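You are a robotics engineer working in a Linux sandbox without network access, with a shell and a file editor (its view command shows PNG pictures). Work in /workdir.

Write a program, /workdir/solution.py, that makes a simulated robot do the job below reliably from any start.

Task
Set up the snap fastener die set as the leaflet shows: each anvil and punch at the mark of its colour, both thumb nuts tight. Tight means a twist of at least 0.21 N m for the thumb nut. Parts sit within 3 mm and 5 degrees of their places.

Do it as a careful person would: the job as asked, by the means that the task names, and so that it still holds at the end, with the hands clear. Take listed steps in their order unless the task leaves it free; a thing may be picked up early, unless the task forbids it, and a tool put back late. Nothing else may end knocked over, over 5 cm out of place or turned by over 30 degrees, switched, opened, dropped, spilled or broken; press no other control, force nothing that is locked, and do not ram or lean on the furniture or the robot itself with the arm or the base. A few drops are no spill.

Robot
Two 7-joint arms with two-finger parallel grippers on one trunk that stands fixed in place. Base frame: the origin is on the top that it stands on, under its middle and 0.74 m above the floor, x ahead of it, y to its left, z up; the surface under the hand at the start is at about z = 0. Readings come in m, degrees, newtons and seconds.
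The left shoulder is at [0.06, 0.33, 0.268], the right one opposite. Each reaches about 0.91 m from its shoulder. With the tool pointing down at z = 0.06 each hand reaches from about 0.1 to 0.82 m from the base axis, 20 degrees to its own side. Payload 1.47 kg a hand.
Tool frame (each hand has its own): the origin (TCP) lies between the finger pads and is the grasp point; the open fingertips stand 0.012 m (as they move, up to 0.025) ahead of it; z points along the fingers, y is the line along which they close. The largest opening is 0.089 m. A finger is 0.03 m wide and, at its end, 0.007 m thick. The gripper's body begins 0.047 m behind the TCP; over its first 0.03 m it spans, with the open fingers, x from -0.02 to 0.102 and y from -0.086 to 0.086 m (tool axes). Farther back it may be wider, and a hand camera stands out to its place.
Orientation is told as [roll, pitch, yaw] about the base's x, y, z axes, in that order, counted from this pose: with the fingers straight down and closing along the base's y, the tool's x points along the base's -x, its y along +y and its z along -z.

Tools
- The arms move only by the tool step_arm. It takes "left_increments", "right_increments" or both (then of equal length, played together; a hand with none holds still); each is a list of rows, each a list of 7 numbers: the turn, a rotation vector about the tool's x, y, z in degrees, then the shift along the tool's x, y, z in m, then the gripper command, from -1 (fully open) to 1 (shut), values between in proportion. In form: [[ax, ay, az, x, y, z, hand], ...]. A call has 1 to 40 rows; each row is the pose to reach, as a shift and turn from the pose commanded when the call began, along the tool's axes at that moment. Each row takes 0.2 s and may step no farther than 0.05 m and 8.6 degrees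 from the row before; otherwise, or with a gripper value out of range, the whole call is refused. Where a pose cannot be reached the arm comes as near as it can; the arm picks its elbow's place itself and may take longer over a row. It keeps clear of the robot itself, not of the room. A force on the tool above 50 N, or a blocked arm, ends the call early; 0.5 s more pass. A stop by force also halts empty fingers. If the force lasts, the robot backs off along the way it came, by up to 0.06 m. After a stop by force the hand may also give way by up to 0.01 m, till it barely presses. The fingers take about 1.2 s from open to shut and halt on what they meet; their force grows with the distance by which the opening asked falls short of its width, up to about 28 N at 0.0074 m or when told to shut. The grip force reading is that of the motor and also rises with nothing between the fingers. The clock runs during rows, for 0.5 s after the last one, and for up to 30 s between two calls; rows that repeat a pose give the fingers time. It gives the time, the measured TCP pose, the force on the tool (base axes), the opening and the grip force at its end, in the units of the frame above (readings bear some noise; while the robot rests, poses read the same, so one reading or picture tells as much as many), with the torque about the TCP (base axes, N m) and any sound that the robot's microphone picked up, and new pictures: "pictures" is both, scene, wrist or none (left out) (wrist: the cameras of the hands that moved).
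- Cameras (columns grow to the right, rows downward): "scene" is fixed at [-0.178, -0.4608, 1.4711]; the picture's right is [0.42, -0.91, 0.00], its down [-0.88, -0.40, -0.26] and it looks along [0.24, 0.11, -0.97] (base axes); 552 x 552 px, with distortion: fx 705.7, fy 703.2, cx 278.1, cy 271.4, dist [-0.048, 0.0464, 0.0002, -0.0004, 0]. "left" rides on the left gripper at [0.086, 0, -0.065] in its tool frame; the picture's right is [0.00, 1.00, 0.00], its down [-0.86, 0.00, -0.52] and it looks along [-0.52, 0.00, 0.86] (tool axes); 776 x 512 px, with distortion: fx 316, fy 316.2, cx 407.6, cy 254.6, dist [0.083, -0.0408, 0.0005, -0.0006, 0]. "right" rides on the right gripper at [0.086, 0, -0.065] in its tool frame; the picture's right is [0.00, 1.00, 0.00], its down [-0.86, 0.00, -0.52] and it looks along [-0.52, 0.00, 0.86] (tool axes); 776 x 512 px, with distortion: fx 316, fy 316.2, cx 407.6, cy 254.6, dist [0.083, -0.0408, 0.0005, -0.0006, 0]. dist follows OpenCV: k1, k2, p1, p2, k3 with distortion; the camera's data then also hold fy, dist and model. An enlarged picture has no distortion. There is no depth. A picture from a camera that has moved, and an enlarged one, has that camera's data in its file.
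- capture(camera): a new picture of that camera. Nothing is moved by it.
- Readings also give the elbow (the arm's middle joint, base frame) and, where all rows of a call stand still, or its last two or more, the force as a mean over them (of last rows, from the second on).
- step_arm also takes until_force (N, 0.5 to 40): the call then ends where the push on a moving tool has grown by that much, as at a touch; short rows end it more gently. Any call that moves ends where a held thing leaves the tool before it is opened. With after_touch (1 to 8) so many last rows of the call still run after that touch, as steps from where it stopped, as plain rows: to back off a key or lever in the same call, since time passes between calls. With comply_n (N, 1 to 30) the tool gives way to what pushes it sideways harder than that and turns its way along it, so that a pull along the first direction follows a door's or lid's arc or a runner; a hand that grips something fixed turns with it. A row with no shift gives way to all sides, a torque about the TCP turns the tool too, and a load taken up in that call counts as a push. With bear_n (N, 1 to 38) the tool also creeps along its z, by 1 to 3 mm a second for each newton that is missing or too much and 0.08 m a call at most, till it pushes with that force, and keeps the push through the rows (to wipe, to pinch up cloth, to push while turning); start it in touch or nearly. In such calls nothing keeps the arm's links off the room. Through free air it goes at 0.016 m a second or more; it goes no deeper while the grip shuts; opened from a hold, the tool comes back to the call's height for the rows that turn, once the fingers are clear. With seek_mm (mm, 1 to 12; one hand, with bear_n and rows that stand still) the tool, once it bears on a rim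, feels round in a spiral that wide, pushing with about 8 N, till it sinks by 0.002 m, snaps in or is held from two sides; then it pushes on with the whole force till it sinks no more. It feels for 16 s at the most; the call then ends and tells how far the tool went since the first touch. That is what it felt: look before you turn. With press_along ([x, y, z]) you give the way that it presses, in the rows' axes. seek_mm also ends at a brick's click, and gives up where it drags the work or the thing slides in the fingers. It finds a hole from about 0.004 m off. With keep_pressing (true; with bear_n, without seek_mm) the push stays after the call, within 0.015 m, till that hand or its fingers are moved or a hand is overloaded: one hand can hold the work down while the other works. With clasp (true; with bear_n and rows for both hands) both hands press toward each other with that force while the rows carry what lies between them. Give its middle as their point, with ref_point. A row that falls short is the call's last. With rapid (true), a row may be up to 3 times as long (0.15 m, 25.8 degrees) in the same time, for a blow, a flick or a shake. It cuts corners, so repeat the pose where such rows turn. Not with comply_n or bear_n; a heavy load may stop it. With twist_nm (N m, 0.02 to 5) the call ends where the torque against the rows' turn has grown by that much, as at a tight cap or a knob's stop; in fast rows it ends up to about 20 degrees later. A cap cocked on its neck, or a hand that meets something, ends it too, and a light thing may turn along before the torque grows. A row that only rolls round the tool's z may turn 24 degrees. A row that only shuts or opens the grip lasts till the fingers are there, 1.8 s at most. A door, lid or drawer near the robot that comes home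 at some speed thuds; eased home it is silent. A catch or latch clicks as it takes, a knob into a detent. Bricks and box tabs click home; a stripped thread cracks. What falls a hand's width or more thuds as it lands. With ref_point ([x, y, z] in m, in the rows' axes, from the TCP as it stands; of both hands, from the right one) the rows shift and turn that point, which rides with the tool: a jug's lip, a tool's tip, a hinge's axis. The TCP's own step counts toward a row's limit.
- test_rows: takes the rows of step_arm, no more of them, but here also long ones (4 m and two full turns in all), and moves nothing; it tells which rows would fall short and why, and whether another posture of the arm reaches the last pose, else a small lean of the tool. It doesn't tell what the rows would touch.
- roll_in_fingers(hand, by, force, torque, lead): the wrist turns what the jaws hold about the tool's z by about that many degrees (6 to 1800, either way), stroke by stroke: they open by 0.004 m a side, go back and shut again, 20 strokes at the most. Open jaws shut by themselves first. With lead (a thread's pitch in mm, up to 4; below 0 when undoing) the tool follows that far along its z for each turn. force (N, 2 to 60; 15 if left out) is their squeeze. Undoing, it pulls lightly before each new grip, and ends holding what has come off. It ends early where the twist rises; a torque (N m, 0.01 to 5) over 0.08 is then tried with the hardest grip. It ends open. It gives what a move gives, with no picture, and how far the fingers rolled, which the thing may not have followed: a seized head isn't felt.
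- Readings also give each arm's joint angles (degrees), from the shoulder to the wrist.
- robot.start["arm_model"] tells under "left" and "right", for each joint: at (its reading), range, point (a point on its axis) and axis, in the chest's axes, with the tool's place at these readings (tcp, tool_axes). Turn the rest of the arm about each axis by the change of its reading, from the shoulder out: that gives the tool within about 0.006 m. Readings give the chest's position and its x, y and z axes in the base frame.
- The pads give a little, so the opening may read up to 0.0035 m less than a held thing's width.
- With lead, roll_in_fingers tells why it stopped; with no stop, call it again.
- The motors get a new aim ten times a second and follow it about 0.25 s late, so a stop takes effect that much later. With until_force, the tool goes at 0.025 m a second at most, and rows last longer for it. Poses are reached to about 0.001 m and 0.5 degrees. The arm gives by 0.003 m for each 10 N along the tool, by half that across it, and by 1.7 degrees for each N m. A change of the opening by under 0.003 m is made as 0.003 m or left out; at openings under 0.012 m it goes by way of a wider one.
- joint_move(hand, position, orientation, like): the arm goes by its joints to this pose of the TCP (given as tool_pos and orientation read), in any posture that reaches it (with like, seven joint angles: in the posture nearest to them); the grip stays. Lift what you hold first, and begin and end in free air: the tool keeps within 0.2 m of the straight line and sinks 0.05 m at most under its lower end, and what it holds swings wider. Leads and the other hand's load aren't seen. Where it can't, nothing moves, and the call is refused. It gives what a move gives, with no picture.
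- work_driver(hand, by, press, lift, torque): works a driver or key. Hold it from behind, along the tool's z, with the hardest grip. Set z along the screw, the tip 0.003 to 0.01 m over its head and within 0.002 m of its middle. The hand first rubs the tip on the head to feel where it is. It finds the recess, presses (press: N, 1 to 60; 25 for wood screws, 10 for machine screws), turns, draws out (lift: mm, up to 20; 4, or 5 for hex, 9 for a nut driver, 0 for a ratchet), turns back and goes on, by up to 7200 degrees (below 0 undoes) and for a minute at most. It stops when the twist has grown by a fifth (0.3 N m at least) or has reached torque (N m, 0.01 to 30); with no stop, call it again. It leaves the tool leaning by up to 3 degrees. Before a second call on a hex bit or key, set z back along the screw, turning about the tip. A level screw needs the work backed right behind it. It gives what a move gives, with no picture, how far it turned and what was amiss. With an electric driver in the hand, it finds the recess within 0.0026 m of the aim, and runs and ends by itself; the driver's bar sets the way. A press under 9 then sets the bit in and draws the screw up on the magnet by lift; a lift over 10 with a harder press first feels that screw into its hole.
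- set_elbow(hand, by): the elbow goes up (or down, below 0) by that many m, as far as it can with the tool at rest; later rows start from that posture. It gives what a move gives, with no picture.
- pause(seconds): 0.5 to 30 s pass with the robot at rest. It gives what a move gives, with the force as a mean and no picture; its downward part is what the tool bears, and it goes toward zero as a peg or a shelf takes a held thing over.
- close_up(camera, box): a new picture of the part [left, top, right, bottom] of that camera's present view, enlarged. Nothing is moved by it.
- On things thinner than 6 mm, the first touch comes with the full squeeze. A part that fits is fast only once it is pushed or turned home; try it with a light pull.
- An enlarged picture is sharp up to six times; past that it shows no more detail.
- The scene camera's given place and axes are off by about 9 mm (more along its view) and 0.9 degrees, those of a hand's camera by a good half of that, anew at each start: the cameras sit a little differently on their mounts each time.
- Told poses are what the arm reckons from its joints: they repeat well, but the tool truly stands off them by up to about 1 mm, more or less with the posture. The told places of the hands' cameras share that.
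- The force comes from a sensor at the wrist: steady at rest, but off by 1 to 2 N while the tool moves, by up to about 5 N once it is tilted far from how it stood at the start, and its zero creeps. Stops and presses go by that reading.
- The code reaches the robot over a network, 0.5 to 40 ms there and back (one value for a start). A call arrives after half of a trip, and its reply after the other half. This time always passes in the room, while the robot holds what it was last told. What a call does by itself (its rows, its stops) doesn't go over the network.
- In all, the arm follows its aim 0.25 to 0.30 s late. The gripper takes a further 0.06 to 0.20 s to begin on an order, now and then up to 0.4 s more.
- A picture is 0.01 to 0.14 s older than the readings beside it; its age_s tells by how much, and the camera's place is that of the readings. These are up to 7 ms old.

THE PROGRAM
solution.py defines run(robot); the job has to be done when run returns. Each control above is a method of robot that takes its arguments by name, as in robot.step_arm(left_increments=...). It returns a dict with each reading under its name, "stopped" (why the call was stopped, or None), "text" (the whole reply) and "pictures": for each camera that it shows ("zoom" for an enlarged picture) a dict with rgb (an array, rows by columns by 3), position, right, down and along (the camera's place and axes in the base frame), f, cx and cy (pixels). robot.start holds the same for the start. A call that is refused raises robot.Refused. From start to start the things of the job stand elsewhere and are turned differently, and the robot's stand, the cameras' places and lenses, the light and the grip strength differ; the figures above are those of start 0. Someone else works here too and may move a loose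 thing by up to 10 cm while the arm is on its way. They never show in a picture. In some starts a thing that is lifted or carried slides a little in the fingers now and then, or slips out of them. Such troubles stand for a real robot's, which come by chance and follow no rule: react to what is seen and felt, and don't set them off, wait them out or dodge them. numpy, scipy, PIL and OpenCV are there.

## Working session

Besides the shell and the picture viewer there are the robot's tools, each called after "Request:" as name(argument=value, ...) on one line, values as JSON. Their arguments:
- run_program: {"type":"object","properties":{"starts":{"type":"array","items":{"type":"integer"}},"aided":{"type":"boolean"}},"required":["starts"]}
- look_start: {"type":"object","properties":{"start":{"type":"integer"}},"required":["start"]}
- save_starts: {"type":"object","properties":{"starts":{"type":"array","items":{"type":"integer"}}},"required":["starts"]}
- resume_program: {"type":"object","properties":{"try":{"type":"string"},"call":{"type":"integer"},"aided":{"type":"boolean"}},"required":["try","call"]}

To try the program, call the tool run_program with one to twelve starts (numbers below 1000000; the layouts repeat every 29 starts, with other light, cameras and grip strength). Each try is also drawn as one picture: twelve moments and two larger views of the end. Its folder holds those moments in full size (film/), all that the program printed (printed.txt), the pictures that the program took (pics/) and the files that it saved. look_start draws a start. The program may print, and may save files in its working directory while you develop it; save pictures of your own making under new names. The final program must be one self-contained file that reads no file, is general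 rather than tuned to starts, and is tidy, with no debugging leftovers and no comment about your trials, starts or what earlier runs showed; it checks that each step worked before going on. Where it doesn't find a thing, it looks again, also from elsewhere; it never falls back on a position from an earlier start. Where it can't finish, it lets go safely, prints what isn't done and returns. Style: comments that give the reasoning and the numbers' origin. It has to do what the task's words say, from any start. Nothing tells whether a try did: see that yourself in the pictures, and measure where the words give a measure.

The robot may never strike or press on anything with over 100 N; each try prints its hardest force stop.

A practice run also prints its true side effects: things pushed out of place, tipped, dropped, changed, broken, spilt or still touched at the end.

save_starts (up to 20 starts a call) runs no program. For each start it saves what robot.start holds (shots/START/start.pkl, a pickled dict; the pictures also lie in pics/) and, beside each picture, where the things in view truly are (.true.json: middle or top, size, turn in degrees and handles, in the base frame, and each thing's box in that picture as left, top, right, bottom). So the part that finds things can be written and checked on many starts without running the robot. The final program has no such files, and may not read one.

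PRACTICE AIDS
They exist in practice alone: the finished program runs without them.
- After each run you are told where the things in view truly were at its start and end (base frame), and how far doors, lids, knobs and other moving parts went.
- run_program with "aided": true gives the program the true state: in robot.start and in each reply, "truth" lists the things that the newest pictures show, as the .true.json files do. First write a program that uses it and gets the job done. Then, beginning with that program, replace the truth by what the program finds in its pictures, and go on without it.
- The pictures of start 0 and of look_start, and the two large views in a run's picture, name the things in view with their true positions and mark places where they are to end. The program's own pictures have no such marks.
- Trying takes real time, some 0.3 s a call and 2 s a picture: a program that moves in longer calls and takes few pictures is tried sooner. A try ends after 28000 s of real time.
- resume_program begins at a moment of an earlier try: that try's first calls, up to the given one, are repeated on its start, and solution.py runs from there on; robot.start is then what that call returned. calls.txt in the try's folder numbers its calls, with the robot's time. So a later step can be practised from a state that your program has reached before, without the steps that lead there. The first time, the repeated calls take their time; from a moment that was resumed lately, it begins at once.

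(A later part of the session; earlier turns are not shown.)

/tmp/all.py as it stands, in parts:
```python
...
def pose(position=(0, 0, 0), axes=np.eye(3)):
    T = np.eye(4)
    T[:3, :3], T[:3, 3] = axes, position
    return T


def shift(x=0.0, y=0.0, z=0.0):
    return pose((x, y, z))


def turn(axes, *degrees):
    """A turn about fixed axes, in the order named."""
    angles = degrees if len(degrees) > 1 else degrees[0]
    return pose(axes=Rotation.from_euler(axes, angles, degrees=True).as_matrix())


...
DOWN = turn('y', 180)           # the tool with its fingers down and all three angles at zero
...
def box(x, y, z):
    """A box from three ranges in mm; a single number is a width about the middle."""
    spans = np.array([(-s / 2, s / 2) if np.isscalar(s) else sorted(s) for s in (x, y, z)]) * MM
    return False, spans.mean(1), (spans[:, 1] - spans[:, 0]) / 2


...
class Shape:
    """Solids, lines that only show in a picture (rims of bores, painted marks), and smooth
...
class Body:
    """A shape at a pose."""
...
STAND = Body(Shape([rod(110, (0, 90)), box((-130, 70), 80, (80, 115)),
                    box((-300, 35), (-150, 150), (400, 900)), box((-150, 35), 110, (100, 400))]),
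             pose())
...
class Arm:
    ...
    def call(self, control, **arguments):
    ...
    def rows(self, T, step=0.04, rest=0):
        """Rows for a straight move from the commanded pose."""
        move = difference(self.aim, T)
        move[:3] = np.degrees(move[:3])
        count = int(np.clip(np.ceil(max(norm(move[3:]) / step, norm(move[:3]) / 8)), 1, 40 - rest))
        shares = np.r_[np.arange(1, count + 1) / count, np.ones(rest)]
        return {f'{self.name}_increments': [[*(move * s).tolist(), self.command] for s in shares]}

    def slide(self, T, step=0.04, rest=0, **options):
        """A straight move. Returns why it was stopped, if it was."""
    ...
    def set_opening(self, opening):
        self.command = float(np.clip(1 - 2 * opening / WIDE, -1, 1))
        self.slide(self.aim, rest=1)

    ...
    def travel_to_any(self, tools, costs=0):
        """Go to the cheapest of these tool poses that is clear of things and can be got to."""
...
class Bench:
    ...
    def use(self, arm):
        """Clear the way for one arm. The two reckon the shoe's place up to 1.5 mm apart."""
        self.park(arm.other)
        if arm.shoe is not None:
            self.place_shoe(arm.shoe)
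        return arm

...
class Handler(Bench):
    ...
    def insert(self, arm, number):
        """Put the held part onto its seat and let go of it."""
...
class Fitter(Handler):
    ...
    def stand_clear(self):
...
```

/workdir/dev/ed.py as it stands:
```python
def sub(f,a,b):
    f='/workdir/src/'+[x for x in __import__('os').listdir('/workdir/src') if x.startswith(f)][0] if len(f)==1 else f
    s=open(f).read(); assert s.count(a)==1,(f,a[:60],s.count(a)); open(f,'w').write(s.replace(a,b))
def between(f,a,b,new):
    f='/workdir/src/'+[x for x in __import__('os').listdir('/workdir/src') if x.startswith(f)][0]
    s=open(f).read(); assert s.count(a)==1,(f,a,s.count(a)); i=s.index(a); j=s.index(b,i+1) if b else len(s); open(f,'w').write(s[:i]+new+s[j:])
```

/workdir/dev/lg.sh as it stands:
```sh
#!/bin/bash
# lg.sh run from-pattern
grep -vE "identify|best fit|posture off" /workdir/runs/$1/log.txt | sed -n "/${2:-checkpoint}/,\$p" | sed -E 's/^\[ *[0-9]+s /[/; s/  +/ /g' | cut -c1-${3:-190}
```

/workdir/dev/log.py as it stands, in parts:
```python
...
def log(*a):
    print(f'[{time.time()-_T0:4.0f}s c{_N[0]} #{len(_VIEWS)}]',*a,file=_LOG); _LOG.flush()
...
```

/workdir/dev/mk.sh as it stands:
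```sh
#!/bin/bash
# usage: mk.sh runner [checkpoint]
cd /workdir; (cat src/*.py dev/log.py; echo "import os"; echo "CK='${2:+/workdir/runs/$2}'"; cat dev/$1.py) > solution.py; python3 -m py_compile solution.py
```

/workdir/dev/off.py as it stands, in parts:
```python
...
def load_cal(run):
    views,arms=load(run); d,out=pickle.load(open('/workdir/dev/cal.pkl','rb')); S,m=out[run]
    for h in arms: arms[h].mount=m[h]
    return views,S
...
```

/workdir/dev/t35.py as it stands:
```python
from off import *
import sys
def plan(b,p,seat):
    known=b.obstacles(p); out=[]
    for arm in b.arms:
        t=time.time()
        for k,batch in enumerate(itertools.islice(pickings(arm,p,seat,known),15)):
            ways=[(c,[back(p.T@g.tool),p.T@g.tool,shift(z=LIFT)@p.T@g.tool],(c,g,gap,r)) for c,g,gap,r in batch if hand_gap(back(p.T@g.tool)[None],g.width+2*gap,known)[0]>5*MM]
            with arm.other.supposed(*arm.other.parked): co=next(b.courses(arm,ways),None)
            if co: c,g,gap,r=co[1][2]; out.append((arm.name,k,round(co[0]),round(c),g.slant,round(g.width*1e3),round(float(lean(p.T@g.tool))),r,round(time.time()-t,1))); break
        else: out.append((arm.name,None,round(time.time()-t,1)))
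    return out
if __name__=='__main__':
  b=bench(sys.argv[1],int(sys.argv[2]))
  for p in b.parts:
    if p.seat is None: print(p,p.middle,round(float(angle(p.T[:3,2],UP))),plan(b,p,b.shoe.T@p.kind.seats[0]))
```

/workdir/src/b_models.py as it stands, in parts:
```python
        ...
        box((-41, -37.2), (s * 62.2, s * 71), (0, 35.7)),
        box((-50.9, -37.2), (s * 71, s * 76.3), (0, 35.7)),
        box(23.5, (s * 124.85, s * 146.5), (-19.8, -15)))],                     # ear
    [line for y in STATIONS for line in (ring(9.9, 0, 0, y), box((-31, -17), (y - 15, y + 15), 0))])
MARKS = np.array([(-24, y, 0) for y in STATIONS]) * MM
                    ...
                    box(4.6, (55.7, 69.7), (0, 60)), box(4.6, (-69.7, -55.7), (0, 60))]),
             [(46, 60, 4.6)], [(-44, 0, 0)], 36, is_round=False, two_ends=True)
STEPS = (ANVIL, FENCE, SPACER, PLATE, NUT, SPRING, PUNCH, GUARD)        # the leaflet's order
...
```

View /workdir/view/v.png

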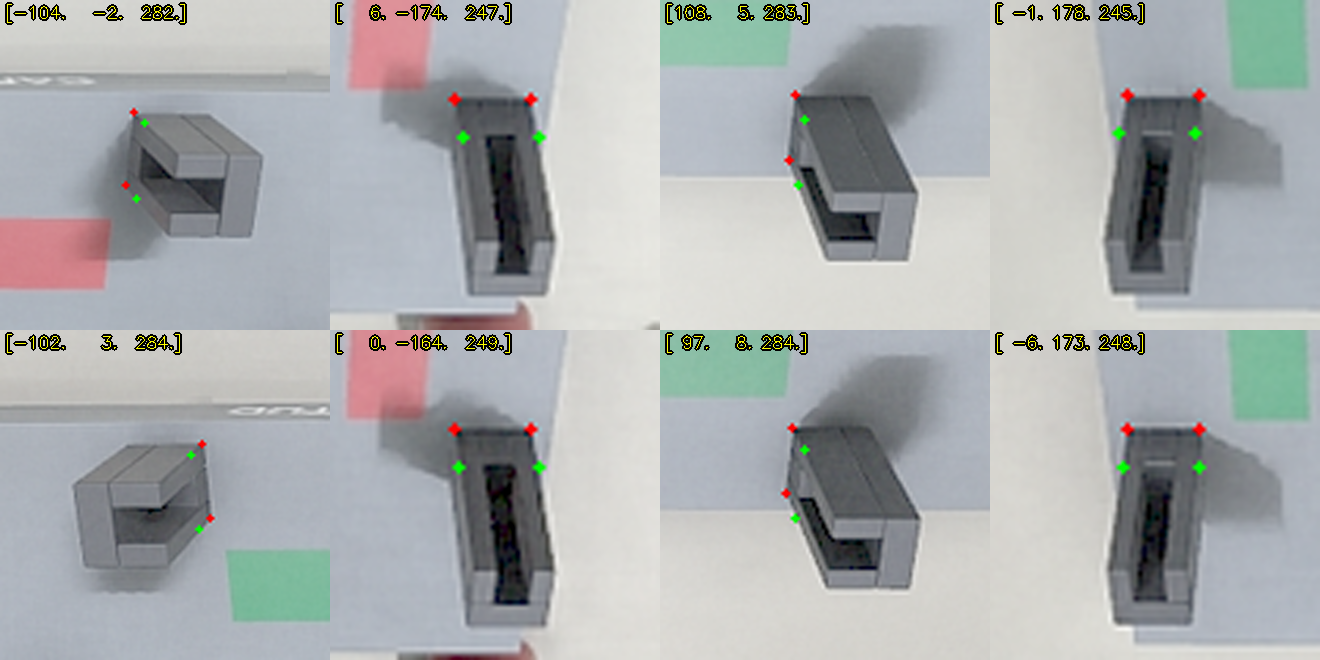

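```bash
cd /workdir; cat > /tmp/e.py <<'E'
import sys; sys.path.insert(0,'/workdir/dev')
from ed import *
sub('b','''        box((-50.9, -37.2), (s * 71, s * 76.3), (0, 35.7)),
''','''        box((-50.9, -37.2), (s * 71, s * 76.3), (0, 35.7)),
        box((-47.1, -41), (s * 62.2, s * 71), (0, 10)),                         # the slot's floor
''')
sub('b',"[(-44, 0, 0)], 36,","[(-44, 0, 10)], 26,")
E
python3 /tmp/e.py; dev/mk.sh run_work; cat > dev/sm.sh <<'E'
#!/bin/bash
# one-line-per-event summary of runs
for r in "$@"; do echo "## $r $(tail -1 /workdir/runs/$r/log.txt | cut -c1-150)"; grep -E "TROUBLE|refused|shove|gone|Error|Stuck|False|seek|!!| far " /workdir/runs/$r/log.txt | sed -E 's/^\[ *[0-9]+s /[/; s/  +/ /g; s/~+\^*//; s/\^+//' | cut -c1-${W:-130} | head -${N:-14}; done
E
chmod +x dev/sm.sh; cd dev; timeout 500 python3 t35.py 018_start4 154 2>&1 | head -8 | cut -c1-230
```

```text
yellow finger guard [0.43 0.39 0.06] 0 [('left', 0, 83, 17, 0, 5, 0, 'direct', 0.5), ('right', 0, 392, 222, 30, 5, 30, 'direct', 1.1)]
white guide plate [ 0.41 -0.11  0.01] 0 [('left', 0, 144, 21, 0, 36, 0, 'direct', 0.5), ('right', 0, 68, 21, 0, 36, 0, 'direct', 0.3)]
white cloth fence [0.21 0.46 0.01] 0 [('left', 0, 251, 158, 20, 16, 20, 'direct', 0.9), ('right', None, 0.2)]
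blue punch [0.34 0.36 0.06] 0 [('left', 0, 135, 15, 0, 25, 0, 'direct', 2.6), ('right', 0, 217, 105, 20, 25, 20, 'direct', 2.5)]
green punch [0.34 0.31 0.06] 0 [('left', 0, 141, 15, 0, 25, 0, 'direct', 1.4), ('right', 0, 168, 60, 10, 25, 10, 'direct', 2.0)]
blue anvil [0.27 0.22 0.01] 90 [('left', None, 1.0), ('right', None, 0.3)]
red punch [0.28 0.19 0.01] 81 [('left', None, 0.9), ('right', None, 1.4)]
black pillar spacer [ 0.14 -0.09  0.02] 0 [('left', 0, 191, 28, 0, 22, 0, 'direct', 2.9), ('right', 0, 224, 79, 10, 22, 10, 'direct', 6.5)]
```

Request:
run_program(starts=[0,2,4,5], aided=true)

```text
start 0: the program ran to its end; ended at 1388 s after 599 calls; force stops 0; side effects: none; picture: runs/020_start0/film.png
truly, at the start (base frame, m): anvil middle [0.205, 0.06, 0.019], turned -90.0 degrees; punch middle [0.308, -0.072, 0.034], turned 10.0 degrees; urethane spring middle [0.401, -0.296, 0.01], turned 118.0 degrees; anvil middle [0.117, -0.024, 0.013], turned -116.0 degrees; punch middle [0.322, 0.072, 0.01], turned -178.0 degrees; urethane spring middle [0.266, -0.62, 0.01], turned -147.0 degrees; anvil middle [0.115, 0.118, 0.013], turned 78.0 degrees; punch middle [0.285, 0.06, 0.038], turned -90.0 degrees; urethane spring middle [0.263, -0.418, 0.01], turned 123.0 degrees; cloth fence middle [0.377, -0.017, 0.008], turned -91.0 degrees; guide plate middle [0.402, -0.546, 0.01], turned -121.0 degrees; pillar spacer middle [0.377, -0.342, 0.02], turned 172.0 degrees; pillar spacer middle [0.082, -0.502, 0.02], turned -11.0 degrees; finger guard middle [0.375, 0.14, 0.035], turned -90.0 degrees; thumb nut middle [0.262, -0.479, 0.009], turned -33.0 degrees; thumb nut middle [0.141, -0.536, 0.009], turned 103.0 degrees
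truly, at the end (base frame, m): anvil middle [0.245, -0.165, 0.021], turned -165.0 degrees; punch middle [0.245, -0.165, 0.078], turned -70.0 degrees; urethane spring middle [0.246, -0.255, 0.084], turned 94.0 degrees; anvil middle [0.245, -0.21, 0.021], turned -118.0 degrees; punch middle [0.246, -0.21, 0.078], turned -9.0 degrees; urethane spring middle [0.245, -0.165, 0.084], turned -58.0 degrees; anvil middle [0.245, -0.255, 0.021], turned 93.0 degrees; punch middle [0.245, -0.255, 0.078], turned -29.0 degrees; urethane spring middle [0.246, -0.21, 0.084], turned 168.0 degrees; cloth fence middle [0.281, -0.21, 0.028], turned -90.0 degrees; guide plate middle [0.245, -0.21, 0.07], turned 90.0 degrees; pillar spacer middle [0.245, -0.11, 0.04], turned -146.0 degrees; pillar spacer middle [0.245, -0.31, 0.04], turned 46.0 degrees; finger guard middle [0.201, -0.21, 0.06], turned -90.0 degrees; thumb nut middle [0.245, -0.31, 0.083], turned 32.0 degrees; thumb nut middle [0.245, -0.11, 0.083], turned 170.0 degrees
The black pillar spacer: the fingers missed it.
due []

start 2: the program ran to its end; ended at 1163 s after 525 calls; force stops 0; side effects: none; picture: runs/020_start2/film.png
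truly, at the start (base frame, m): anvil middle [0.304, 0.276, 0.013], turned 102.0 degrees; punch middle [0.339, 0.217, 0.01], turned 71.0 degrees; urethane spring middle [0.389, 0.028, 0.01], turned -7.0 degrees; anvil middle [0.14, 0.2, 0.013], turned -105.0 degrees; punch middle [0.335, 0.36, 0.038], turned -90.0 degrees; urethane spring middle [0.448, -0.181, 0.01], turned -140.0 degrees; anvil middle [0.079, 0.216, 0.013], turned -79.0 degrees; punch middle [0.36, 0.281, 0.034], turned -34.0 degrees; urethane spring middle [0.405, -0.034, 0.01], turned 175.0 degrees; cloth fence middle [0.147, 0.049, 0.008], turned 124.0 degrees; guide plate middle [0.378, -0.437, 0.01], turned 165.0 degrees; pillar spacer middle [0.407, 0.115, 0.02], turned -161.0 degrees; pillar spacer middle [0.124, -0.057, 0.02], turned 150.0 degrees; finger guard middle [0.425, 0.39, 0.035], turned -90.0 degrees; thumb nut middle [0.265, -0.277, 0.009], turned 17.0 degrees; thumb nut middle [0.356, -0.265, 0.009], turned 134.0 degrees
truly, at the end (base frame, m): anvil middle [0.295, 0.085, 0.021], turned 72.0 degrees; punch middle [0.296, 0.084, 0.078], turned -37.0 degrees; urethane spring middle [0.295, -0.005, 0.084], turned -7.0 degrees; anvil middle [0.295, 0.04, 0.021], turned -75.0 degrees; punch middle [0.295, 0.04, 0.078], turned -135.0 degrees; urethane spring middle [0.296, 0.084, 0.084], turned -95.0 degrees; anvil middle [0.295, -0.005, 0.021], turned 11.0 degrees; punch middle [0.295, -0.005, 0.078], turned -80.0 degrees; urethane spring middle [0.295, 0.039, 0.084], turned 175.0 degrees; cloth fence middle [0.331, 0.04, 0.028], turned 90.0 degrees; guide plate middle [0.296, 0.04, 0.07], turned -90.0 degrees; pillar spacer middle [0.295, -0.06, 0.04], turned 169.0 degrees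; pillar spacer middle [0.295, 0.14, 0.04], turned -75.0 degrees; finger guard middle [0.251, 0.04, 0.06], turned -90.0 degrees; thumb nut middle [0.295, 0.14, 0.083], turned -51.0 degrees; thumb nut middle [0.295, -0.06, 0.083], turned -174.0 degrees
due []

start 4: the program ran to its end; ended at 508 s after 264 calls; force stops 0; side effects: none; picture: runs/020_start4/film.png
truly, at the start (base frame, m): anvil middle [0.153, 0.173, 0.013], turned 81.0 degrees; punch middle [0.29, 0.213, 0.01], turned 151.0 degrees; urethane spring middle [0.192, -0.182, 0.01], turned -161.0 degrees; anvil middle [0.264, 0.218, 0.011], turned -43.0 degrees; punch middle [0.335, 0.36, 0.038], turned -90.0 degrees; urethane spring middle [0.313, -0.173, 0.01], turned -63.0 degrees; anvil middle [0.157, 0.233, 0.013], turned -11.0 degrees; punch middle [0.335, 0.31, 0.038], turned -90.0 degrees; urethane spring middle [0.215, -0.096, 0.01], turned 177.0 degrees; cloth fence middle [0.209, 0.46, 0.008], turned -143.0 degrees; guide plate middle [0.409, -0.111, 0.01], turned -107.0 degrees; pillar spacer middle [0.269, -0.381, 0.02], turned 151.0 degrees; finger guard middle [0.425, 0.39, 0.035], turned -90.0 degrees; thumb nut middle [0.253, -0.306, 0.009], turned -13.0 degrees; leaflet middle [0.602, 0.042, 0.133], turned -92.0 degrees; binding reel middle [0.665, 0.55, 0.013], turned -90.0 degrees
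truly, at the end (base frame, m): anvil middle [0.295, 0.085, 0.021], turned 66.0 degrees; punch middle [0.28, 0.212, 0.01], turned 159.0 degrees; urethane spring middle [0.192, -0.182, 0.01], turned -161.0 degrees; anvil middle [0.263, 0.218, 0.011], turned -41.0 degrees; punch middle [0.335, 0.36, 0.038], turned -90.0 degrees; urethane spring middle [0.313, -0.173, 0.01], turned -63.0 degrees; anvil middle [0.295, -0.005, 0.021], turned 49.0 degrees; punch middle [0.335, 0.31, 0.038], turned -90.0 degrees; urethane spring middle [0.215, -0.096, 0.01], turned 177.0 degrees; cloth fence middle [0.209, 0.46, 0.008], turned -143.0 degrees; guide plate middle [0.409, -0.111, 0.01], turned -107.0 degrees; pillar spacer middle [0.142, -0.092, 0.02], turned -120.0 degrees; pillar spacer middle [0.269, -0.381, 0.02], turned 151.0 degrees; finger guard middle [0.425, 0.39, 0.035], turned -90.0 degrees; thumb nut middle [0.143, -0.249, 0.009], turned 33.0 degrees; thumb nut middle [0.253, -0.306, 0.009], turned -13.0 degrees
The blue anvil: there is no way to grip it.
The red anvil: it cannot be seated from this grip.
The red punch: there is no way to grip it.
The red punch: there is no way to grip it.
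The blue anvil: there is no way to grip it.
The blue anvil: there is no way to grip it.
The blue anvil: there is no way to grip it.
The blue anvil: there is no way to grip it.
The blue anvil: there is no way to grip it.
The blue anvil: there is no way to grip it.
The blue anvil: there is no way to grip it.
The blue anvil: there is no way to grip it.
The blue anvil: there is no way to grip it.
due [('anvil', 1), ('cloth fence', 0), ('pillar spacer', 0), ('pillar spacer', 1), ('guide plate', 0), ('thumb nut', 0), ('thumb nut', 1), ('urethane spring', 0), ('urethane spring', 1), ('urethane spring', 2), ('punch', 0), ('punch', 1), ('punch', 2), ('finger guard', 0)]

start 5: the program ran to its end; ended at 394 s after 222 calls; force stops 0; side effects: none; picture: runs/020_start5/film.png
truly, at the start (base frame, m): anvil middle [0.166, 0.194, 0.013], turned 101.0 degrees; punch middle [0.408, 0.174, 0.01], turned 58.0 degrees; urethane spring middle [0.188, -0.073, 0.01], turned -138.0 degrees; anvil middle [0.372, 0.247, 0.013], turned 173.0 degrees; punch middle [0.329, 0.427, 0.01], turned -110.0 degrees; urethane spring middle [0.347, -0.212, 0.01], turned 22.0 degrees; anvil middle [0.224, 0.371, 0.013], turned -45.0 degrees; punch middle [0.335, 0.31, 0.038], turned -90.0 degrees; urethane spring middle [0.194, -0.212, 0.01], turned -69.0 degrees; cloth fence middle [0.15, 0.076, 0.008], turned -137.0 degrees; guide plate middle [0.421, -0.104, 0.01], turned 99.0 degrees; pillar spacer middle [0.269, -0.133, 0.02], turned 127.0 degrees; pillar spacer middle [0.305, -0.483, 0.02], turned -136.0 degrees; finger guard middle [0.425, 0.39, 0.035], turned -90.0 degrees; thumb nut middle [0.234, -0.34, 0.009], turned 27.0 degrees; thumb nut middle [0.503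, -0.28, 0.009], turned 132.0 degrees
truly, at the end (base frame, m): anvil middle [0.165, 0.194, 0.013], turned 101.0 degrees; punch middle [0.408, 0.174, 0.01], turned 58.0 degrees; urethane spring middle [0.188, -0.073, 0.01], turned -138.0 degrees; anvil middle [0.295, 0.04, 0.021], turned 139.0 degrees; punch middle [0.329, 0.427, 0.01], turned -110.0 degrees; urethane spring middle [0.347, -0.212, 0.01], turned 22.0 degrees; anvil middle [0.295, -0.005, 0.021], turned -16.0 degrees; punch middle [0.335, 0.31, 0.038], turned -90.0 degrees; urethane spring middle [0.194, -0.212, 0.01], turned -69.0 degrees; cloth fence middle [0.15, 0.076, 0.008], turned -137.0 degrees; guide plate middle [0.421, -0.104, 0.01], turned 99.0 degrees; pillar spacer middle [0.269, -0.133, 0.02], turned 127.0 degrees; pillar spacer middle [0.305, -0.483, 0.02], turned -136.0 degrees; finger guard middle [0.425, 0.39, 0.035], turned -90.0 degrees; thumb nut middle [0.234, -0.34, 0.009], turned 27.0 degrees; thumb nut middle [0.503, -0.28, 0.009], turned 132.0 degrees
The red anvil: the fingers missed it.
The red anvil: it cannot be seated from this grip.
due [('anvil', 2), ('cloth fence', 0), ('pillar spacer', 0), ('pillar spacer', 1), ('guide plate', 0), ('thumb nut', 0), ('thumb nut', 1), ('urethane spring', 0), ('urethane spring', 1), ('urethane spring', 2), ('punch', 0), ('punch', 1), ('punch', 2), ('finger guard', 0)]
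```

```bash
cd /workdir; dev/sm.sh 020_start0 020_start2 020_start4 020_start5; dev/lg.sh 020_start5 "checkpoint.*anvil 2" 220 | tail -42 | cut -c1-200
```

```text
## 020_start0 [1410s c599 #133] END []
[c228 #66] TROUBLE black pillar spacer the fingers missed it 
[c342 #92] seek: height -1.1 off [-0.8 0.05] force [-7.1 8. 10.9] [ 0.05 0.07 -0.07]
[c404 #100] seek: height -1.1 off [-1.01 -1.04] force [-0.8 0.4 1.3] [ 0.04 -0.09 0. ]
[c428 #104] seek: height -0.7 off [-2.18 -0.75] force [-0.1 -0.1 0.9] [-0.01 -0.07 0. ]
[c450 #108] seek: height -0.9 off [-1.54 -0.38] force [-0.3 -0.5 0.8] [-0.06 -0.07 0. ]
[c558 #125] far 0.98 [-0.04 1.95 0.01 0.19 0.09 0.34]
## 020_start2 [1159s c523 #121] END []
[c123 #51] far 0.69 [-0.32 0.24 0. -0.74 0.08 0.08]
[c126 #52] far 0.76 [ 0.04 6.04 -0. -3.08 -0.03 1.89]
[c137 #53] refused joint_move right it found no way there; nothing moved [ 9.6 -9.4 3.3 114.9 -10.2 74.5 -52.9] [ 43.58 19.97 35.9
[c244 #70] refused joint_move left it found no way there; nothing moved [-16.1 11.9 88. 132. -17.5 74.7 35.7] [ -1.59 -13.99 53.69
[c422 #100] seek: height -1.1 off [ 0.51 -0.93] force [ 0.8 -0.5 0.3] [0.08 0.12 0.02]
[c485 #112] seek: height -0.6 off [1.4 0.75] force [-2. 0.6 0.7] [ 0.01 -0.21 0.23]
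[c513 #117] seated yellow finger guard 1.0 [-0.92 1.1 -0.26 -1.24 -1.87 1.32] False
## 020_start4 [ 547s c256 #84] END [('anvil', 1), ('cloth fence', 0), ('pillar spacer', 0), ('pillar spacer', 1), ('guide plate', 0), ('thumb nut', 0), ('thumb nut'
[c118 #49] refused joint_move right it found no way there; nothing moved [ 28.7 -2.9 -3.2 121.1 -2.3 67.5 73.2] [ 52.53 22.66 26.0
[c120 #49] refused joint_move right it found no way there; nothing moved [ 55.6 20.6 20.8 105.7 2.1 52.8 104.5] [ 48.05 24.69 31.2
[c140 #53] TROUBLE blue anvil there is no way to grip it 
[c159 #56] refused joint_move right it found no way there; nothing moved [ 37.4 22.8 45. 116.1 -21.2 49.3 -70.6] [ 34.65 17.7 48.3
[c160 #56] refused joint_move right it found no way there; nothing moved [ 35.3 18.6 47.7 114. -16.9 54.4 -73.5] [ 33.26 14.22 50.
[c161 #56] refused joint_move right it found no way there; nothing moved [ 35.2 18.5 47.7 113.9 -16.8 54.5 -73.6] [ 33.18 14.15 49
[c162 #56] refused joint_move right it found no way there; nothing moved [ 35.3 18.5 47.7 113.9 -16.8 54.5 -73.6] [ 32.08 10.42 51
[c163 #56] refused joint_move right it found no way there; nothing moved [ 35.3 18.5 47.7 113.9 -16.8 54.5 -73.6] [ 33.28 14.15 49
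[c164 #56] refused joint_move right it found no way there; nothing moved [ 35.3 18.5 47.7 113.9 -16.8 54.5 -73.6] [ 33.28 14.15 49
[c165 #56] TROUBLE red anvil it cannot be seated from this grip 
[c178 #58] TROUBLE red punch there is no way to grip it 
[c199 #63] far 0.71 [ 0.01 0.18 0. -0.18 -0.08 0.3 ]
[c210 #64] shove red punch left cost 308 [0.32 0.22 0.03] [0.3 0.21 0.03] 0.0
[c213 #64] TROUBLE red punch there is no way to grip it 
## 020_start5 [ 411s c212 #61] END [('anvil', 2), ('cloth fence', 0), ('pillar spacer', 0), ('pillar spacer', 1), ('guide plate', 0), ('thumb nut', 0), ('thumb nut'
[c130 #51] far 0.79 [ 0.16 2.17 -0. -2.29 -0.16 0.68]
[c167 #57] refused joint_move right it found no way there; nothing moved [ 11.3 -9.7 2.1 114.3 -14.9 75.2 -19.4] [ 50.42 19.41 30.
[c170 #57] refused joint_move right it found no way there; nothing moved [ 34.9 15.3 30.3 107.9 -11.5 61.1 -32.2] [ 51.8 24.02 29.
[c176 #58] TROUBLE red anvil the fingers missed it 
[c188 #60] refused joint_move right it found no way there; nothing moved [ 12. -9.8 1.4 114.6 -14.7 74.8 25.3] [ 50.93 19.58 30.41
[c198 #61] refused joint_move right it found no way there; nothing moved [ 60.5 21.9 19.6 111.3 -9.9 48.7 100.5] [ 59.72 17.55 20.
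[c199 #61] refused joint_move right it found no way there; nothing moved [ 60.5 21.9 19.6 111.3 -9.9 48.7 100.5] [ 59.72 17.55 20.
[c200 #61] refused joint_move right it found no way there; nothing moved [ 60.5 21.9 19.6 111.3 -9.9 48.7 100.5] [ 59.72 17.55 20.
[c201 #61] refused joint_move right it found no way there; nothing moved [ 60.5 21.9 19.6 111.3 -9.9 48.7 100.5] [ 59.72 17.55 20.
[c202 #61] refused joint_move right it found no way there; nothing moved [ 60.5 21.9 19.6 111.3 -9.9 48.7 100.5] [ 59.72 17.55 20.
[c203 #61] refused joint_move right it found no way there; nothing moved [ 60.5 21.9 19.6 111.3 -9.9 48.7 100.5] [ 59.72 17.55 20.
[c204 #61] TROUBLE red anvil it cannot be seated from this grip 
 raise Stuck('the hands cannot be freed')
<run_path>.Stuck: the hands cannot be freed
[c176 #58] TROUBLE red anvil the fingers missed it ~~~~~~~~~~^^^^^^^^^^^^^^^^^^^^^^
[c176 #58] == checkpoint 176 trouble
[c184 #60] examine red [0.17 0.19 0.02] [array([0.17, 0.19, 0.01])] red anvil
[c184 #60] == checkpoint 184 anvil 2
[c188 #60] refused joint_move right it found no way there; nothing moved [ 12. -9.8 1.4 114.6 -14.7 74.8 25.3] [ 50.93 19.58 30.41 108.68 -11.97 54.86 71.83] [ 0.49 -0.28 0.31] [0.16648618400064585, 0
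[c192 #60] pick red anvil right direct cost 61 slant 0 width 22 gap 0.007 lean 0 [(419, 'left'), (310, 'right')]
[c194 #61] hover red anvil score 0.98 TRUE-EST [0.9 0.7 0.6] tilt 0 vs 0 moved [-1.33 -1.13 0.57] turned [-0.3 0.09 0. ]
[c198 #61] refused joint_move right it found no way there; nothing moved [ 60.5 21.9 19.6 111.3 -9.9 48.7 100.5] [ 59.72 17.55 20.67 108.41 -7.68 55.67 98.99] [0.17 0.19 0.1 ] [0.16660093297102646, 0.
[c199 #61] refused joint_move right it found no way there; nothing moved [ 60.5 21.9 19.6 111.3 -9.9 48.7 100.5] [ 59.72 17.55 20.67 108.41 -7.68 55.67 98.99] [0.17 0.19 0.1 ] [0.16660093297102646, 0.
[c200 #61] refused joint_move right it found no way there; nothing moved [ 60.5 21.9 19.6 111.3 -9.9 48.7 100.5] [ 59.72 17.55 20.67 108.41 -7.68 55.67 98.99] [0.17 0.19 0.1 ] [0.16660093297102646, 0.
[c201 #61] refused joint_move right it found no way there; nothing moved [ 60.5 21.9 19.6 111.3 -9.9 48.7 100.5] [ 59.72 17.55 20.67 108.41 -7.68 55.67 98.99] [0.17 0.19 0.1 ] [0.16660093297102646, 0.
[c202 #61] refused joint_move right it found no way there; nothing moved [ 60.5 21.9 19.6 111.3 -9.9 48.7 100.5] [ 59.72 17.55 20.67 108.41 -7.68 55.67 98.99] [0.17 0.19 0.1 ] [0.16660093297102646, 0.
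[c203 #61] refused joint_move right it found no way there; nothing moved [ 60.5 21.9 19.6 111.3 -9.9 48.7 100.5] [ 59.72 17.55 20.67 108.41 -7.68 55.67 98.99] [0.17 0.19 0.1 ] [0.16660093297102646, 0.
[c204 #61] TROUBLE red anvil it cannot be seated from this grip ~~~~~~~~~~~^^^^^^^^^^^^^
[c204 #61] == checkpoint 204 trouble
[c204 #61] Traceback (most recent call last):
 File "solution.py", line 2050, in install
 self.insert(arm, number)
 ~~~~~~~~~~~^^^^^^^^^^^^^
 File "solution.py", line 1925, in insert
 raise NoGrip('it cannot be seated from this grip')
<run_path>.NoGrip: it cannot be seated from this grip

During handling of the above exception, another exception occurred:

Traceback (most recent call last):
 File "solution.py", line 2171, in run
 b.assemble()
 ~~~~~~~~~~^^
 File "solution.py", line 2083, in assemble
 self.install(kind, number)
 ~~~~~~~~~~~~^^^^^^^^^^^^^^
 File "solution.py", line 2058, in install
 self.free_hands()
 ~~~~~~~~~~~~~~~^^
 File "solution.py", line 1977, in free_hands
 raise Stuck('the hands cannot be freed')
<run_path>.Stuck: the hands cannot be freed

[c204 #61] == checkpoint 204 failed
[c208 #61] refused joint_move right it found no way there; nothing moved [ 64. 22.6 15.8 112. -8.2 46.5 99.4] [ 63.29 18.03 16.76 109.43 -6.29 53.46 98.13] [0.17 0.19 0.09] [0.16501453391945053, 0.193
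[c212 #61] END [('anvil', 2), ('cloth fence', 0), ('pillar spacer', 0), ('pillar spacer', 1), ('guide plate', 0), ('thumb nut', 0), ('thumb nut', 1), ('urethane spring', 0), ('urethane spring', 1), ('
```

```bash
cd /workdir; sed -n '168,176p;189,200p' runs/020_start5/replies.txt | sed -E "s/'right_increments': //" | cut -c1-420; echo; sed -n '222,229p' runs/020_start0/replies.txt | cut -c1-250;  dev/lg.sh 020_start0 "checkpoint.*spacer 0" 220 | head -8
```

```text
168 right step_arm {(13, [1.0267, 7.012, -34.6225, 0.1185, -0.2805, 0.0086, 0.1892])} [[0.4245, 0.0004, 0.2296], [0.4, 0.1, -0.2], [0.0, 0.05, -0.01], 0.036] None []
169 right step_arm {(14, [7.8067, 7.7308, -32.9762, 0.1079, -0.3135, 0.0199, 0.1892])} [[0.182, 0.1826, 0.1529], [0.4, 0.4, -0.5], [-0.06, 0.05, -0.01], 0.036] None ['right hand out of reach, approached as far as the arm can: row 14 (row 14: the arm would meet the other arm; short by 0.019 m and 2.0 degrees)']
170 right joint_move  [[0.3063, 0.1279, 0.1791], [0.5, -0.1, 0.1], [0.02, 0.07, -0.01], 0.036] None []
171 right step_arm {(7, [0.035, 3.2822, -32.6447, 0.0987, -0.1241, 0.0736, 0.1892])} [[0.1681, 0.1928, 0.0989], [0.2, 0.3, 0.1], [-0.04, 0.02, -0.01], 0.036] None []
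172 right step_arm {(2, [0.0, 0.0, 0.0, -0.0, 0.0, 0.0, 0.1892])} [[0.1681, 0.1928, 0.0989], [0.0, 0.7, 0.4], [-0.1, -0.01, -0.01], 0.036] None []
173 right close_up  [None, None, None, None] None []
174 right step_arm {(1, [0.0997, 0.1003, -0.2999, 0.0015, -0.0012, 0.0161, 0.1892])} [[0.1665, 0.1934, 0.083], [0.2, 0.0, 0.2], [0.0, 0.03, -0.01], 0.036] None []
175 right step_arm {(2, [0.0, 0.0, 0.0, -0.0, 0.0, 0.045, 0.1892]), 'until_force': 6} [[0.1664, 0.193, 0.0788], [0.1, -0.5, -0.4], [0.08, 0.01, 0.0], 0.036] None ["right hand out of reach, approached as far as the arm can: row 1 (row 1: the arm would meet the robot's body; short by 0.018 m and 0.0 degrees)"]
176 right step_arm {(2, [0.0, 0.0, -0.0, -0.0, 0.0, 0.0, 1.0])} [[0.1664, 0.193, 0.0787], [0.0, -0.4, -0.3], [0.06, 0.0, 0.0], 0.0] None []
189 right step_arm {(9, [3.5864, 2.8906, -8.3225, -0.054, -0.1946, 0.0064, 0.1892])} [[0.4701, -0.0904, 0.2577], [0.8, 0.1, 0.0], [-0.01, 0.11, -0.02], 0.036] None []
190 right step_arm {(9, [5.803, -0.6154, -7.6587, -0.1177, -0.1804, 0.012, 0.1892])} [[0.3574, 0.0826, 0.1994], [0.6, 0.2, -0.4], [-0.03, 0.08, -0.02], 0.036] None []
191 right step_arm {(10, [5.895, -5.2391, -6.5768, -0.1751, -0.1418, 0.0215, 0.1892])} [[0.174, 0.19, 0.149], [-0.1, -0.1, -0.2], [0.02, -0.01, 0.0], 0.036] None ['right hand out of reach, approached as far as the arm can: row 10 (row 10: the arm would meet the other arm; short by 0.008 m and 0.0 degrees)']
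192 right joint_move  [[0.1665, 0.194, 0.0967], [0.2, -0.4, -0.6], [0.06, 0.03, 0.0], 0.036] None []
193 right step_arm {(2, [0.0, 0.0, 0.0, 0.0, 0.0, 0.0, 0.1892])} [[0.1667, 0.1941, 0.0971], [0.1, -0.3, -0.4], [0.05, 0.01, 0.0], 0.036] None []
194 right close_up  [None, None, None, None] None []
195 right step_arm {(1, [0.0, 0.0, 0.0, -0.001, 0.0014, 0.0144, 0.1892])} [[0.1654, 0.1931, 0.0826], [0.0, 0.2, -0.3], [-0.02, 0.01, 0.0], 0.036] None []
196 right step_arm {(2, [0.0, 0.0, 0.0, 0.0, 0.0, 0.045, 0.1892]), 'until_force': 6} [[0.1657, 0.1928, 0.0377], [0.0, -0.1, -0.1], [0.02, 0.0, 0.0], 0.036] None []
197 right step_arm {(2, [0.0, 0.0, 0.0, 0.0, 0.0, 0.0, 1.0])} [[0.1658, 0.1928, 0.0376], [-0.1, -0.4, -0.3], [0.05, -0.02, 0.01], 0.0219] None []
198 right step_arm {(5, [0.0, 0.0, 0.0, 0.0, 0.0, -0.07, 1.0])} [[0.1661, 0.193, 0.1043], [0.3, 0.0, -0.5], [0.01, 0.04, 0.0], 0.0219] None ['right hand out of reach, approached as far as the arm can: row 5 (row 5: the arm would meet the other arm; short by 0.003 m and 0.0 degrees)']
199 right step_arm {(2, [-0.1007, 0.0561, 0.012, 0.0008, 0.0005, -0.0493, 1.0])} [[0.166, 0.193, 0.104], [0.3, 0.0, -0.5], [0.0, 0.05, 0.0], 0.0219] None ['right hand out of reach, approached as far as the arm can: row 1 (row 1: the arm would meet the other arm; short by 0.025 m and 0.0 degrees)']
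200 right step_arm {(2, [-0.1007, 0.0561, 0.012, 0.0009, 0.0005, -0.0496, 1.0])} [[0.166, 0.193, 0.104], [0.3, 0.2, -1.0], [-0.02, 0.05, 0.0], 0.0219] None ['right hand out of reach, approached as far as the arm can: row 1 (row 1: the arm would meet the other arm; short by 0.025 m and 0.0 degrees)']

222 right step_arm {'right_increments': (2, [0.0, 0.0, 0.0, -0.0, 0.0, 0.0, 0.1892])} [[0.1605, -0.6197, 0.3299], [0.2, 0.3, 0.0], [-0.05, 0.02, -0.01], 0.0357] None []
223 right joint_move  [[0.3895, -0.3656, 0.1011], [-0.3, 0.7, 0.7], [-0.13, -0.07, 0.01], 0.0357] None []
224 right step_arm {'right_increments': (2, [0.0, 0.0, -0.0, 0.0, 0.0, 0.0, 0.1892])} [[0.3892, -0.3644, 0.101], [-0.1, 0.7, 0.9], [-0.14, -0.05, 0.01], 0.0357] None []
225 right close_up  [None, None, None, None] None []
226 right step_arm {'right_increments': (1, [0.0, 0.0, -0.0, -0.0009, -0.0002, 0.0153, 0.1892])} [[0.3865, -0.3597, 0.0868], [0.0, 0.9, 0.5], [-0.16, -0.02, 0.02], 0.0357] None []
227 right step_arm {'right_increments': (2, [0.0, 0.0, -0.0, 0.0, 0.0, 0.045, 0.1892]), 'until_force': 6} [[0.3783, -0.3461, 0.0449], [0.0, 0.8, 0.9], [-0.16, -0.03, 0.03], 0.0357] None []
228 right step_arm {'right_increments': (2, [0.0, 0.0, -0.0, 0.0, 0.0, 0.0, 1.0])} [[0.3782, -0.3461, 0.0448], [0.2, 0.7, 0.6], [-0.12, -0.01, 0.02], 0.0] None []
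229 right step_arm {'right_increments': (1, [0.0, 0.0, -0.0, -0.0, 0.0, -0.03, 1.0]), 'until_force': 20} [[0.384, -0.3556, 0.0734], [-0.3, 1.0, 1.0], [-0.18, -0.1, 0.0], 0.0] None []
[c217 #65] == checkpoint 217 pillar spacer 0
[c223 #65] pick black pillar spacer right direct cost 118 slant 20 width 22 gap 0.007 lean 20 [(205, 'left'), (182, 'right')]
[c225 #66] hover black pillar spacer score 0.98 TRUE-EST [ 0.7 -0. 0.1] tilt 0 vs 0 moved [-0.26 0.91 0.02] turned [ 0.25 0.32 -0. ]
[c228 #66] TROUBLE black pillar spacer the fingers missed it ~~~~~~~~~~^^^^^^^^^^^^^^^^^^^^^^
[c228 #66] == checkpoint 228 trouble
[c234 #68] examine black [ 0.38 -0.34 0.02] [] None
[c244 #73] examine black [ 0.32 -0.42 0.03] [array([ 0.32, -0.42, 0.02])] black pillar spacer
[c244 #73] == checkpoint 244 pillar spacer 1
```

```bash
cd /workdir; cat > dev/run_self.py <<'E'

def run(robot):
    pickle.dump({k:v for k,v in robot.start.items() if k not in('pictures','truth')},open('start.pkl','wb'))
    b=Fitter(robot); rng=np.random.default_rng(int(robot.start['left_tool_pos'][0]*1e4)); out=[]
    b.fixtures=[STAND,Body(Shape([box((0,800),2000,(0,75)),box((500,800),2000,(0,300))]),pose())]
    for arm in b.arms[::-1]:
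        b.use(arm); s=arm.side
        for k in range(75):
            goal=np.array([[0.06,-0.33*s],[0.0,-0.1*s],[0,0],[0.06,0.33*s],[0.06,-0.33*s]][k%5])
            z=rng.choice([0.125,0.125,0.16,0.22,0.3]); a=np.radians(rng.uniform(-70,70))
            p=np.r_[goal+0.27*np.array([np.cos(a),np.sin(a)]),z]
            R=turn('zxz',rng.uniform(0,360),rng.choice([0,0,15,30]),rng.uniform(0,360))@DOWN
            try:
                arm.set_opening(rng.choice([0.022,0.036]))
                arm.travel_to_any([shift(*p)@R]); T0=arm.aim
                r=arm.call('step_arm',**arm.rows(shift(*goal,z)@R,0.02)); arm.aim=arm.T
                why=[l for l in r['text'].split('\n') if 'out of reach' in l]
                out.append(dict(arm=arm.name,q=arm.q,T=arm.T,oq=arm.other.q,opening=arm.opening,oo=arm.other.opening,why=why,stopped=r['stopped'],k=k%5))
                pickle.dump(out,open('self.pkl','wb'))
                arm.slide(T0)
            except Trouble as t: log('T',t)
    b.stand_clear()
E
dev/mk.sh run_self
```

```text
(no output)
```

Request:
run_program(starts=[5], aided=true)

```text
start 5: the program ran to its end; ended at 1052 s after 587 calls; force stops 0; side effects: none; picture: runs/021_start5/film.png
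truly, at the start (base frame, m): anvil middle [0.166, 0.194, 0.013], turned 101.0 degrees; punch middle [0.408, 0.174, 0.01], turned 58.0 degrees; urethane spring middle [0.188, -0.073, 0.01], turned -138.0 degrees; anvil middle [0.372, 0.247, 0.013], turned 173.0 degrees; punch middle [0.329, 0.427, 0.01], turned -110.0 degrees; urethane spring middle [0.347, -0.212, 0.01], turned 22.0 degrees; anvil middle [0.224, 0.371, 0.013], turned -45.0 degrees; punch middle [0.335, 0.31, 0.038], turned -90.0 degrees; urethane spring middle [0.194, -0.212, 0.01], turned -69.0 degrees; cloth fence middle [0.15, 0.076, 0.008], turned -137.0 degrees; guide plate middle [0.421, -0.104, 0.01], turned 99.0 degrees; pillar spacer middle [0.269, -0.133, 0.02], turned 127.0 degrees; pillar spacer middle [0.305, -0.483, 0.02], turned -136.0 degrees; finger guard middle [0.425, 0.39, 0.035], turned -90.0 degrees; thumb nut middle [0.234, -0.34, 0.009], turned 27.0 degrees; thumb nut middle [0.503, -0.28, 0.009], turned 132.0 degrees
truly, at the end (base frame, m): anvil middle [0.166, 0.194, 0.013], turned 101.0 degrees; punch middle [0.408, 0.174, 0.01], turned 58.0 degrees; urethane spring middle [0.188, -0.073, 0.01], turned -138.0 degrees; anvil middle [0.372, 0.247, 0.013], turned 173.0 degrees; punch middle [0.329, 0.427, 0.01], turned -110.0 degrees; urethane spring middle [0.347, -0.212, 0.01], turned 22.0 degrees; anvil middle [0.224, 0.371, 0.013], turned -45.0 degrees; punch middle [0.335, 0.31, 0.038], turned -90.0 degrees; urethane spring middle [0.194, -0.212, 0.01], turned -69.0 degrees; cloth fence middle [0.15, 0.076, 0.008], turned -137.0 degrees; guide plate middle [0.421, -0.104, 0.01], turned 99.0 degrees; pillar spacer middle [0.269, -0.133, 0.02], turned 127.0 degrees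; pillar spacer middle [0.305, -0.483, 0.02], turned -136.0 degrees; finger guard middle [0.425, 0.39, 0.035], turned -90.0 degrees; thumb nut middle [0.234, -0.34, 0.009], turned 27.0 degrees; thumb nut middle [0.503, -0.28, 0.009], turned 132.0 degrees
```

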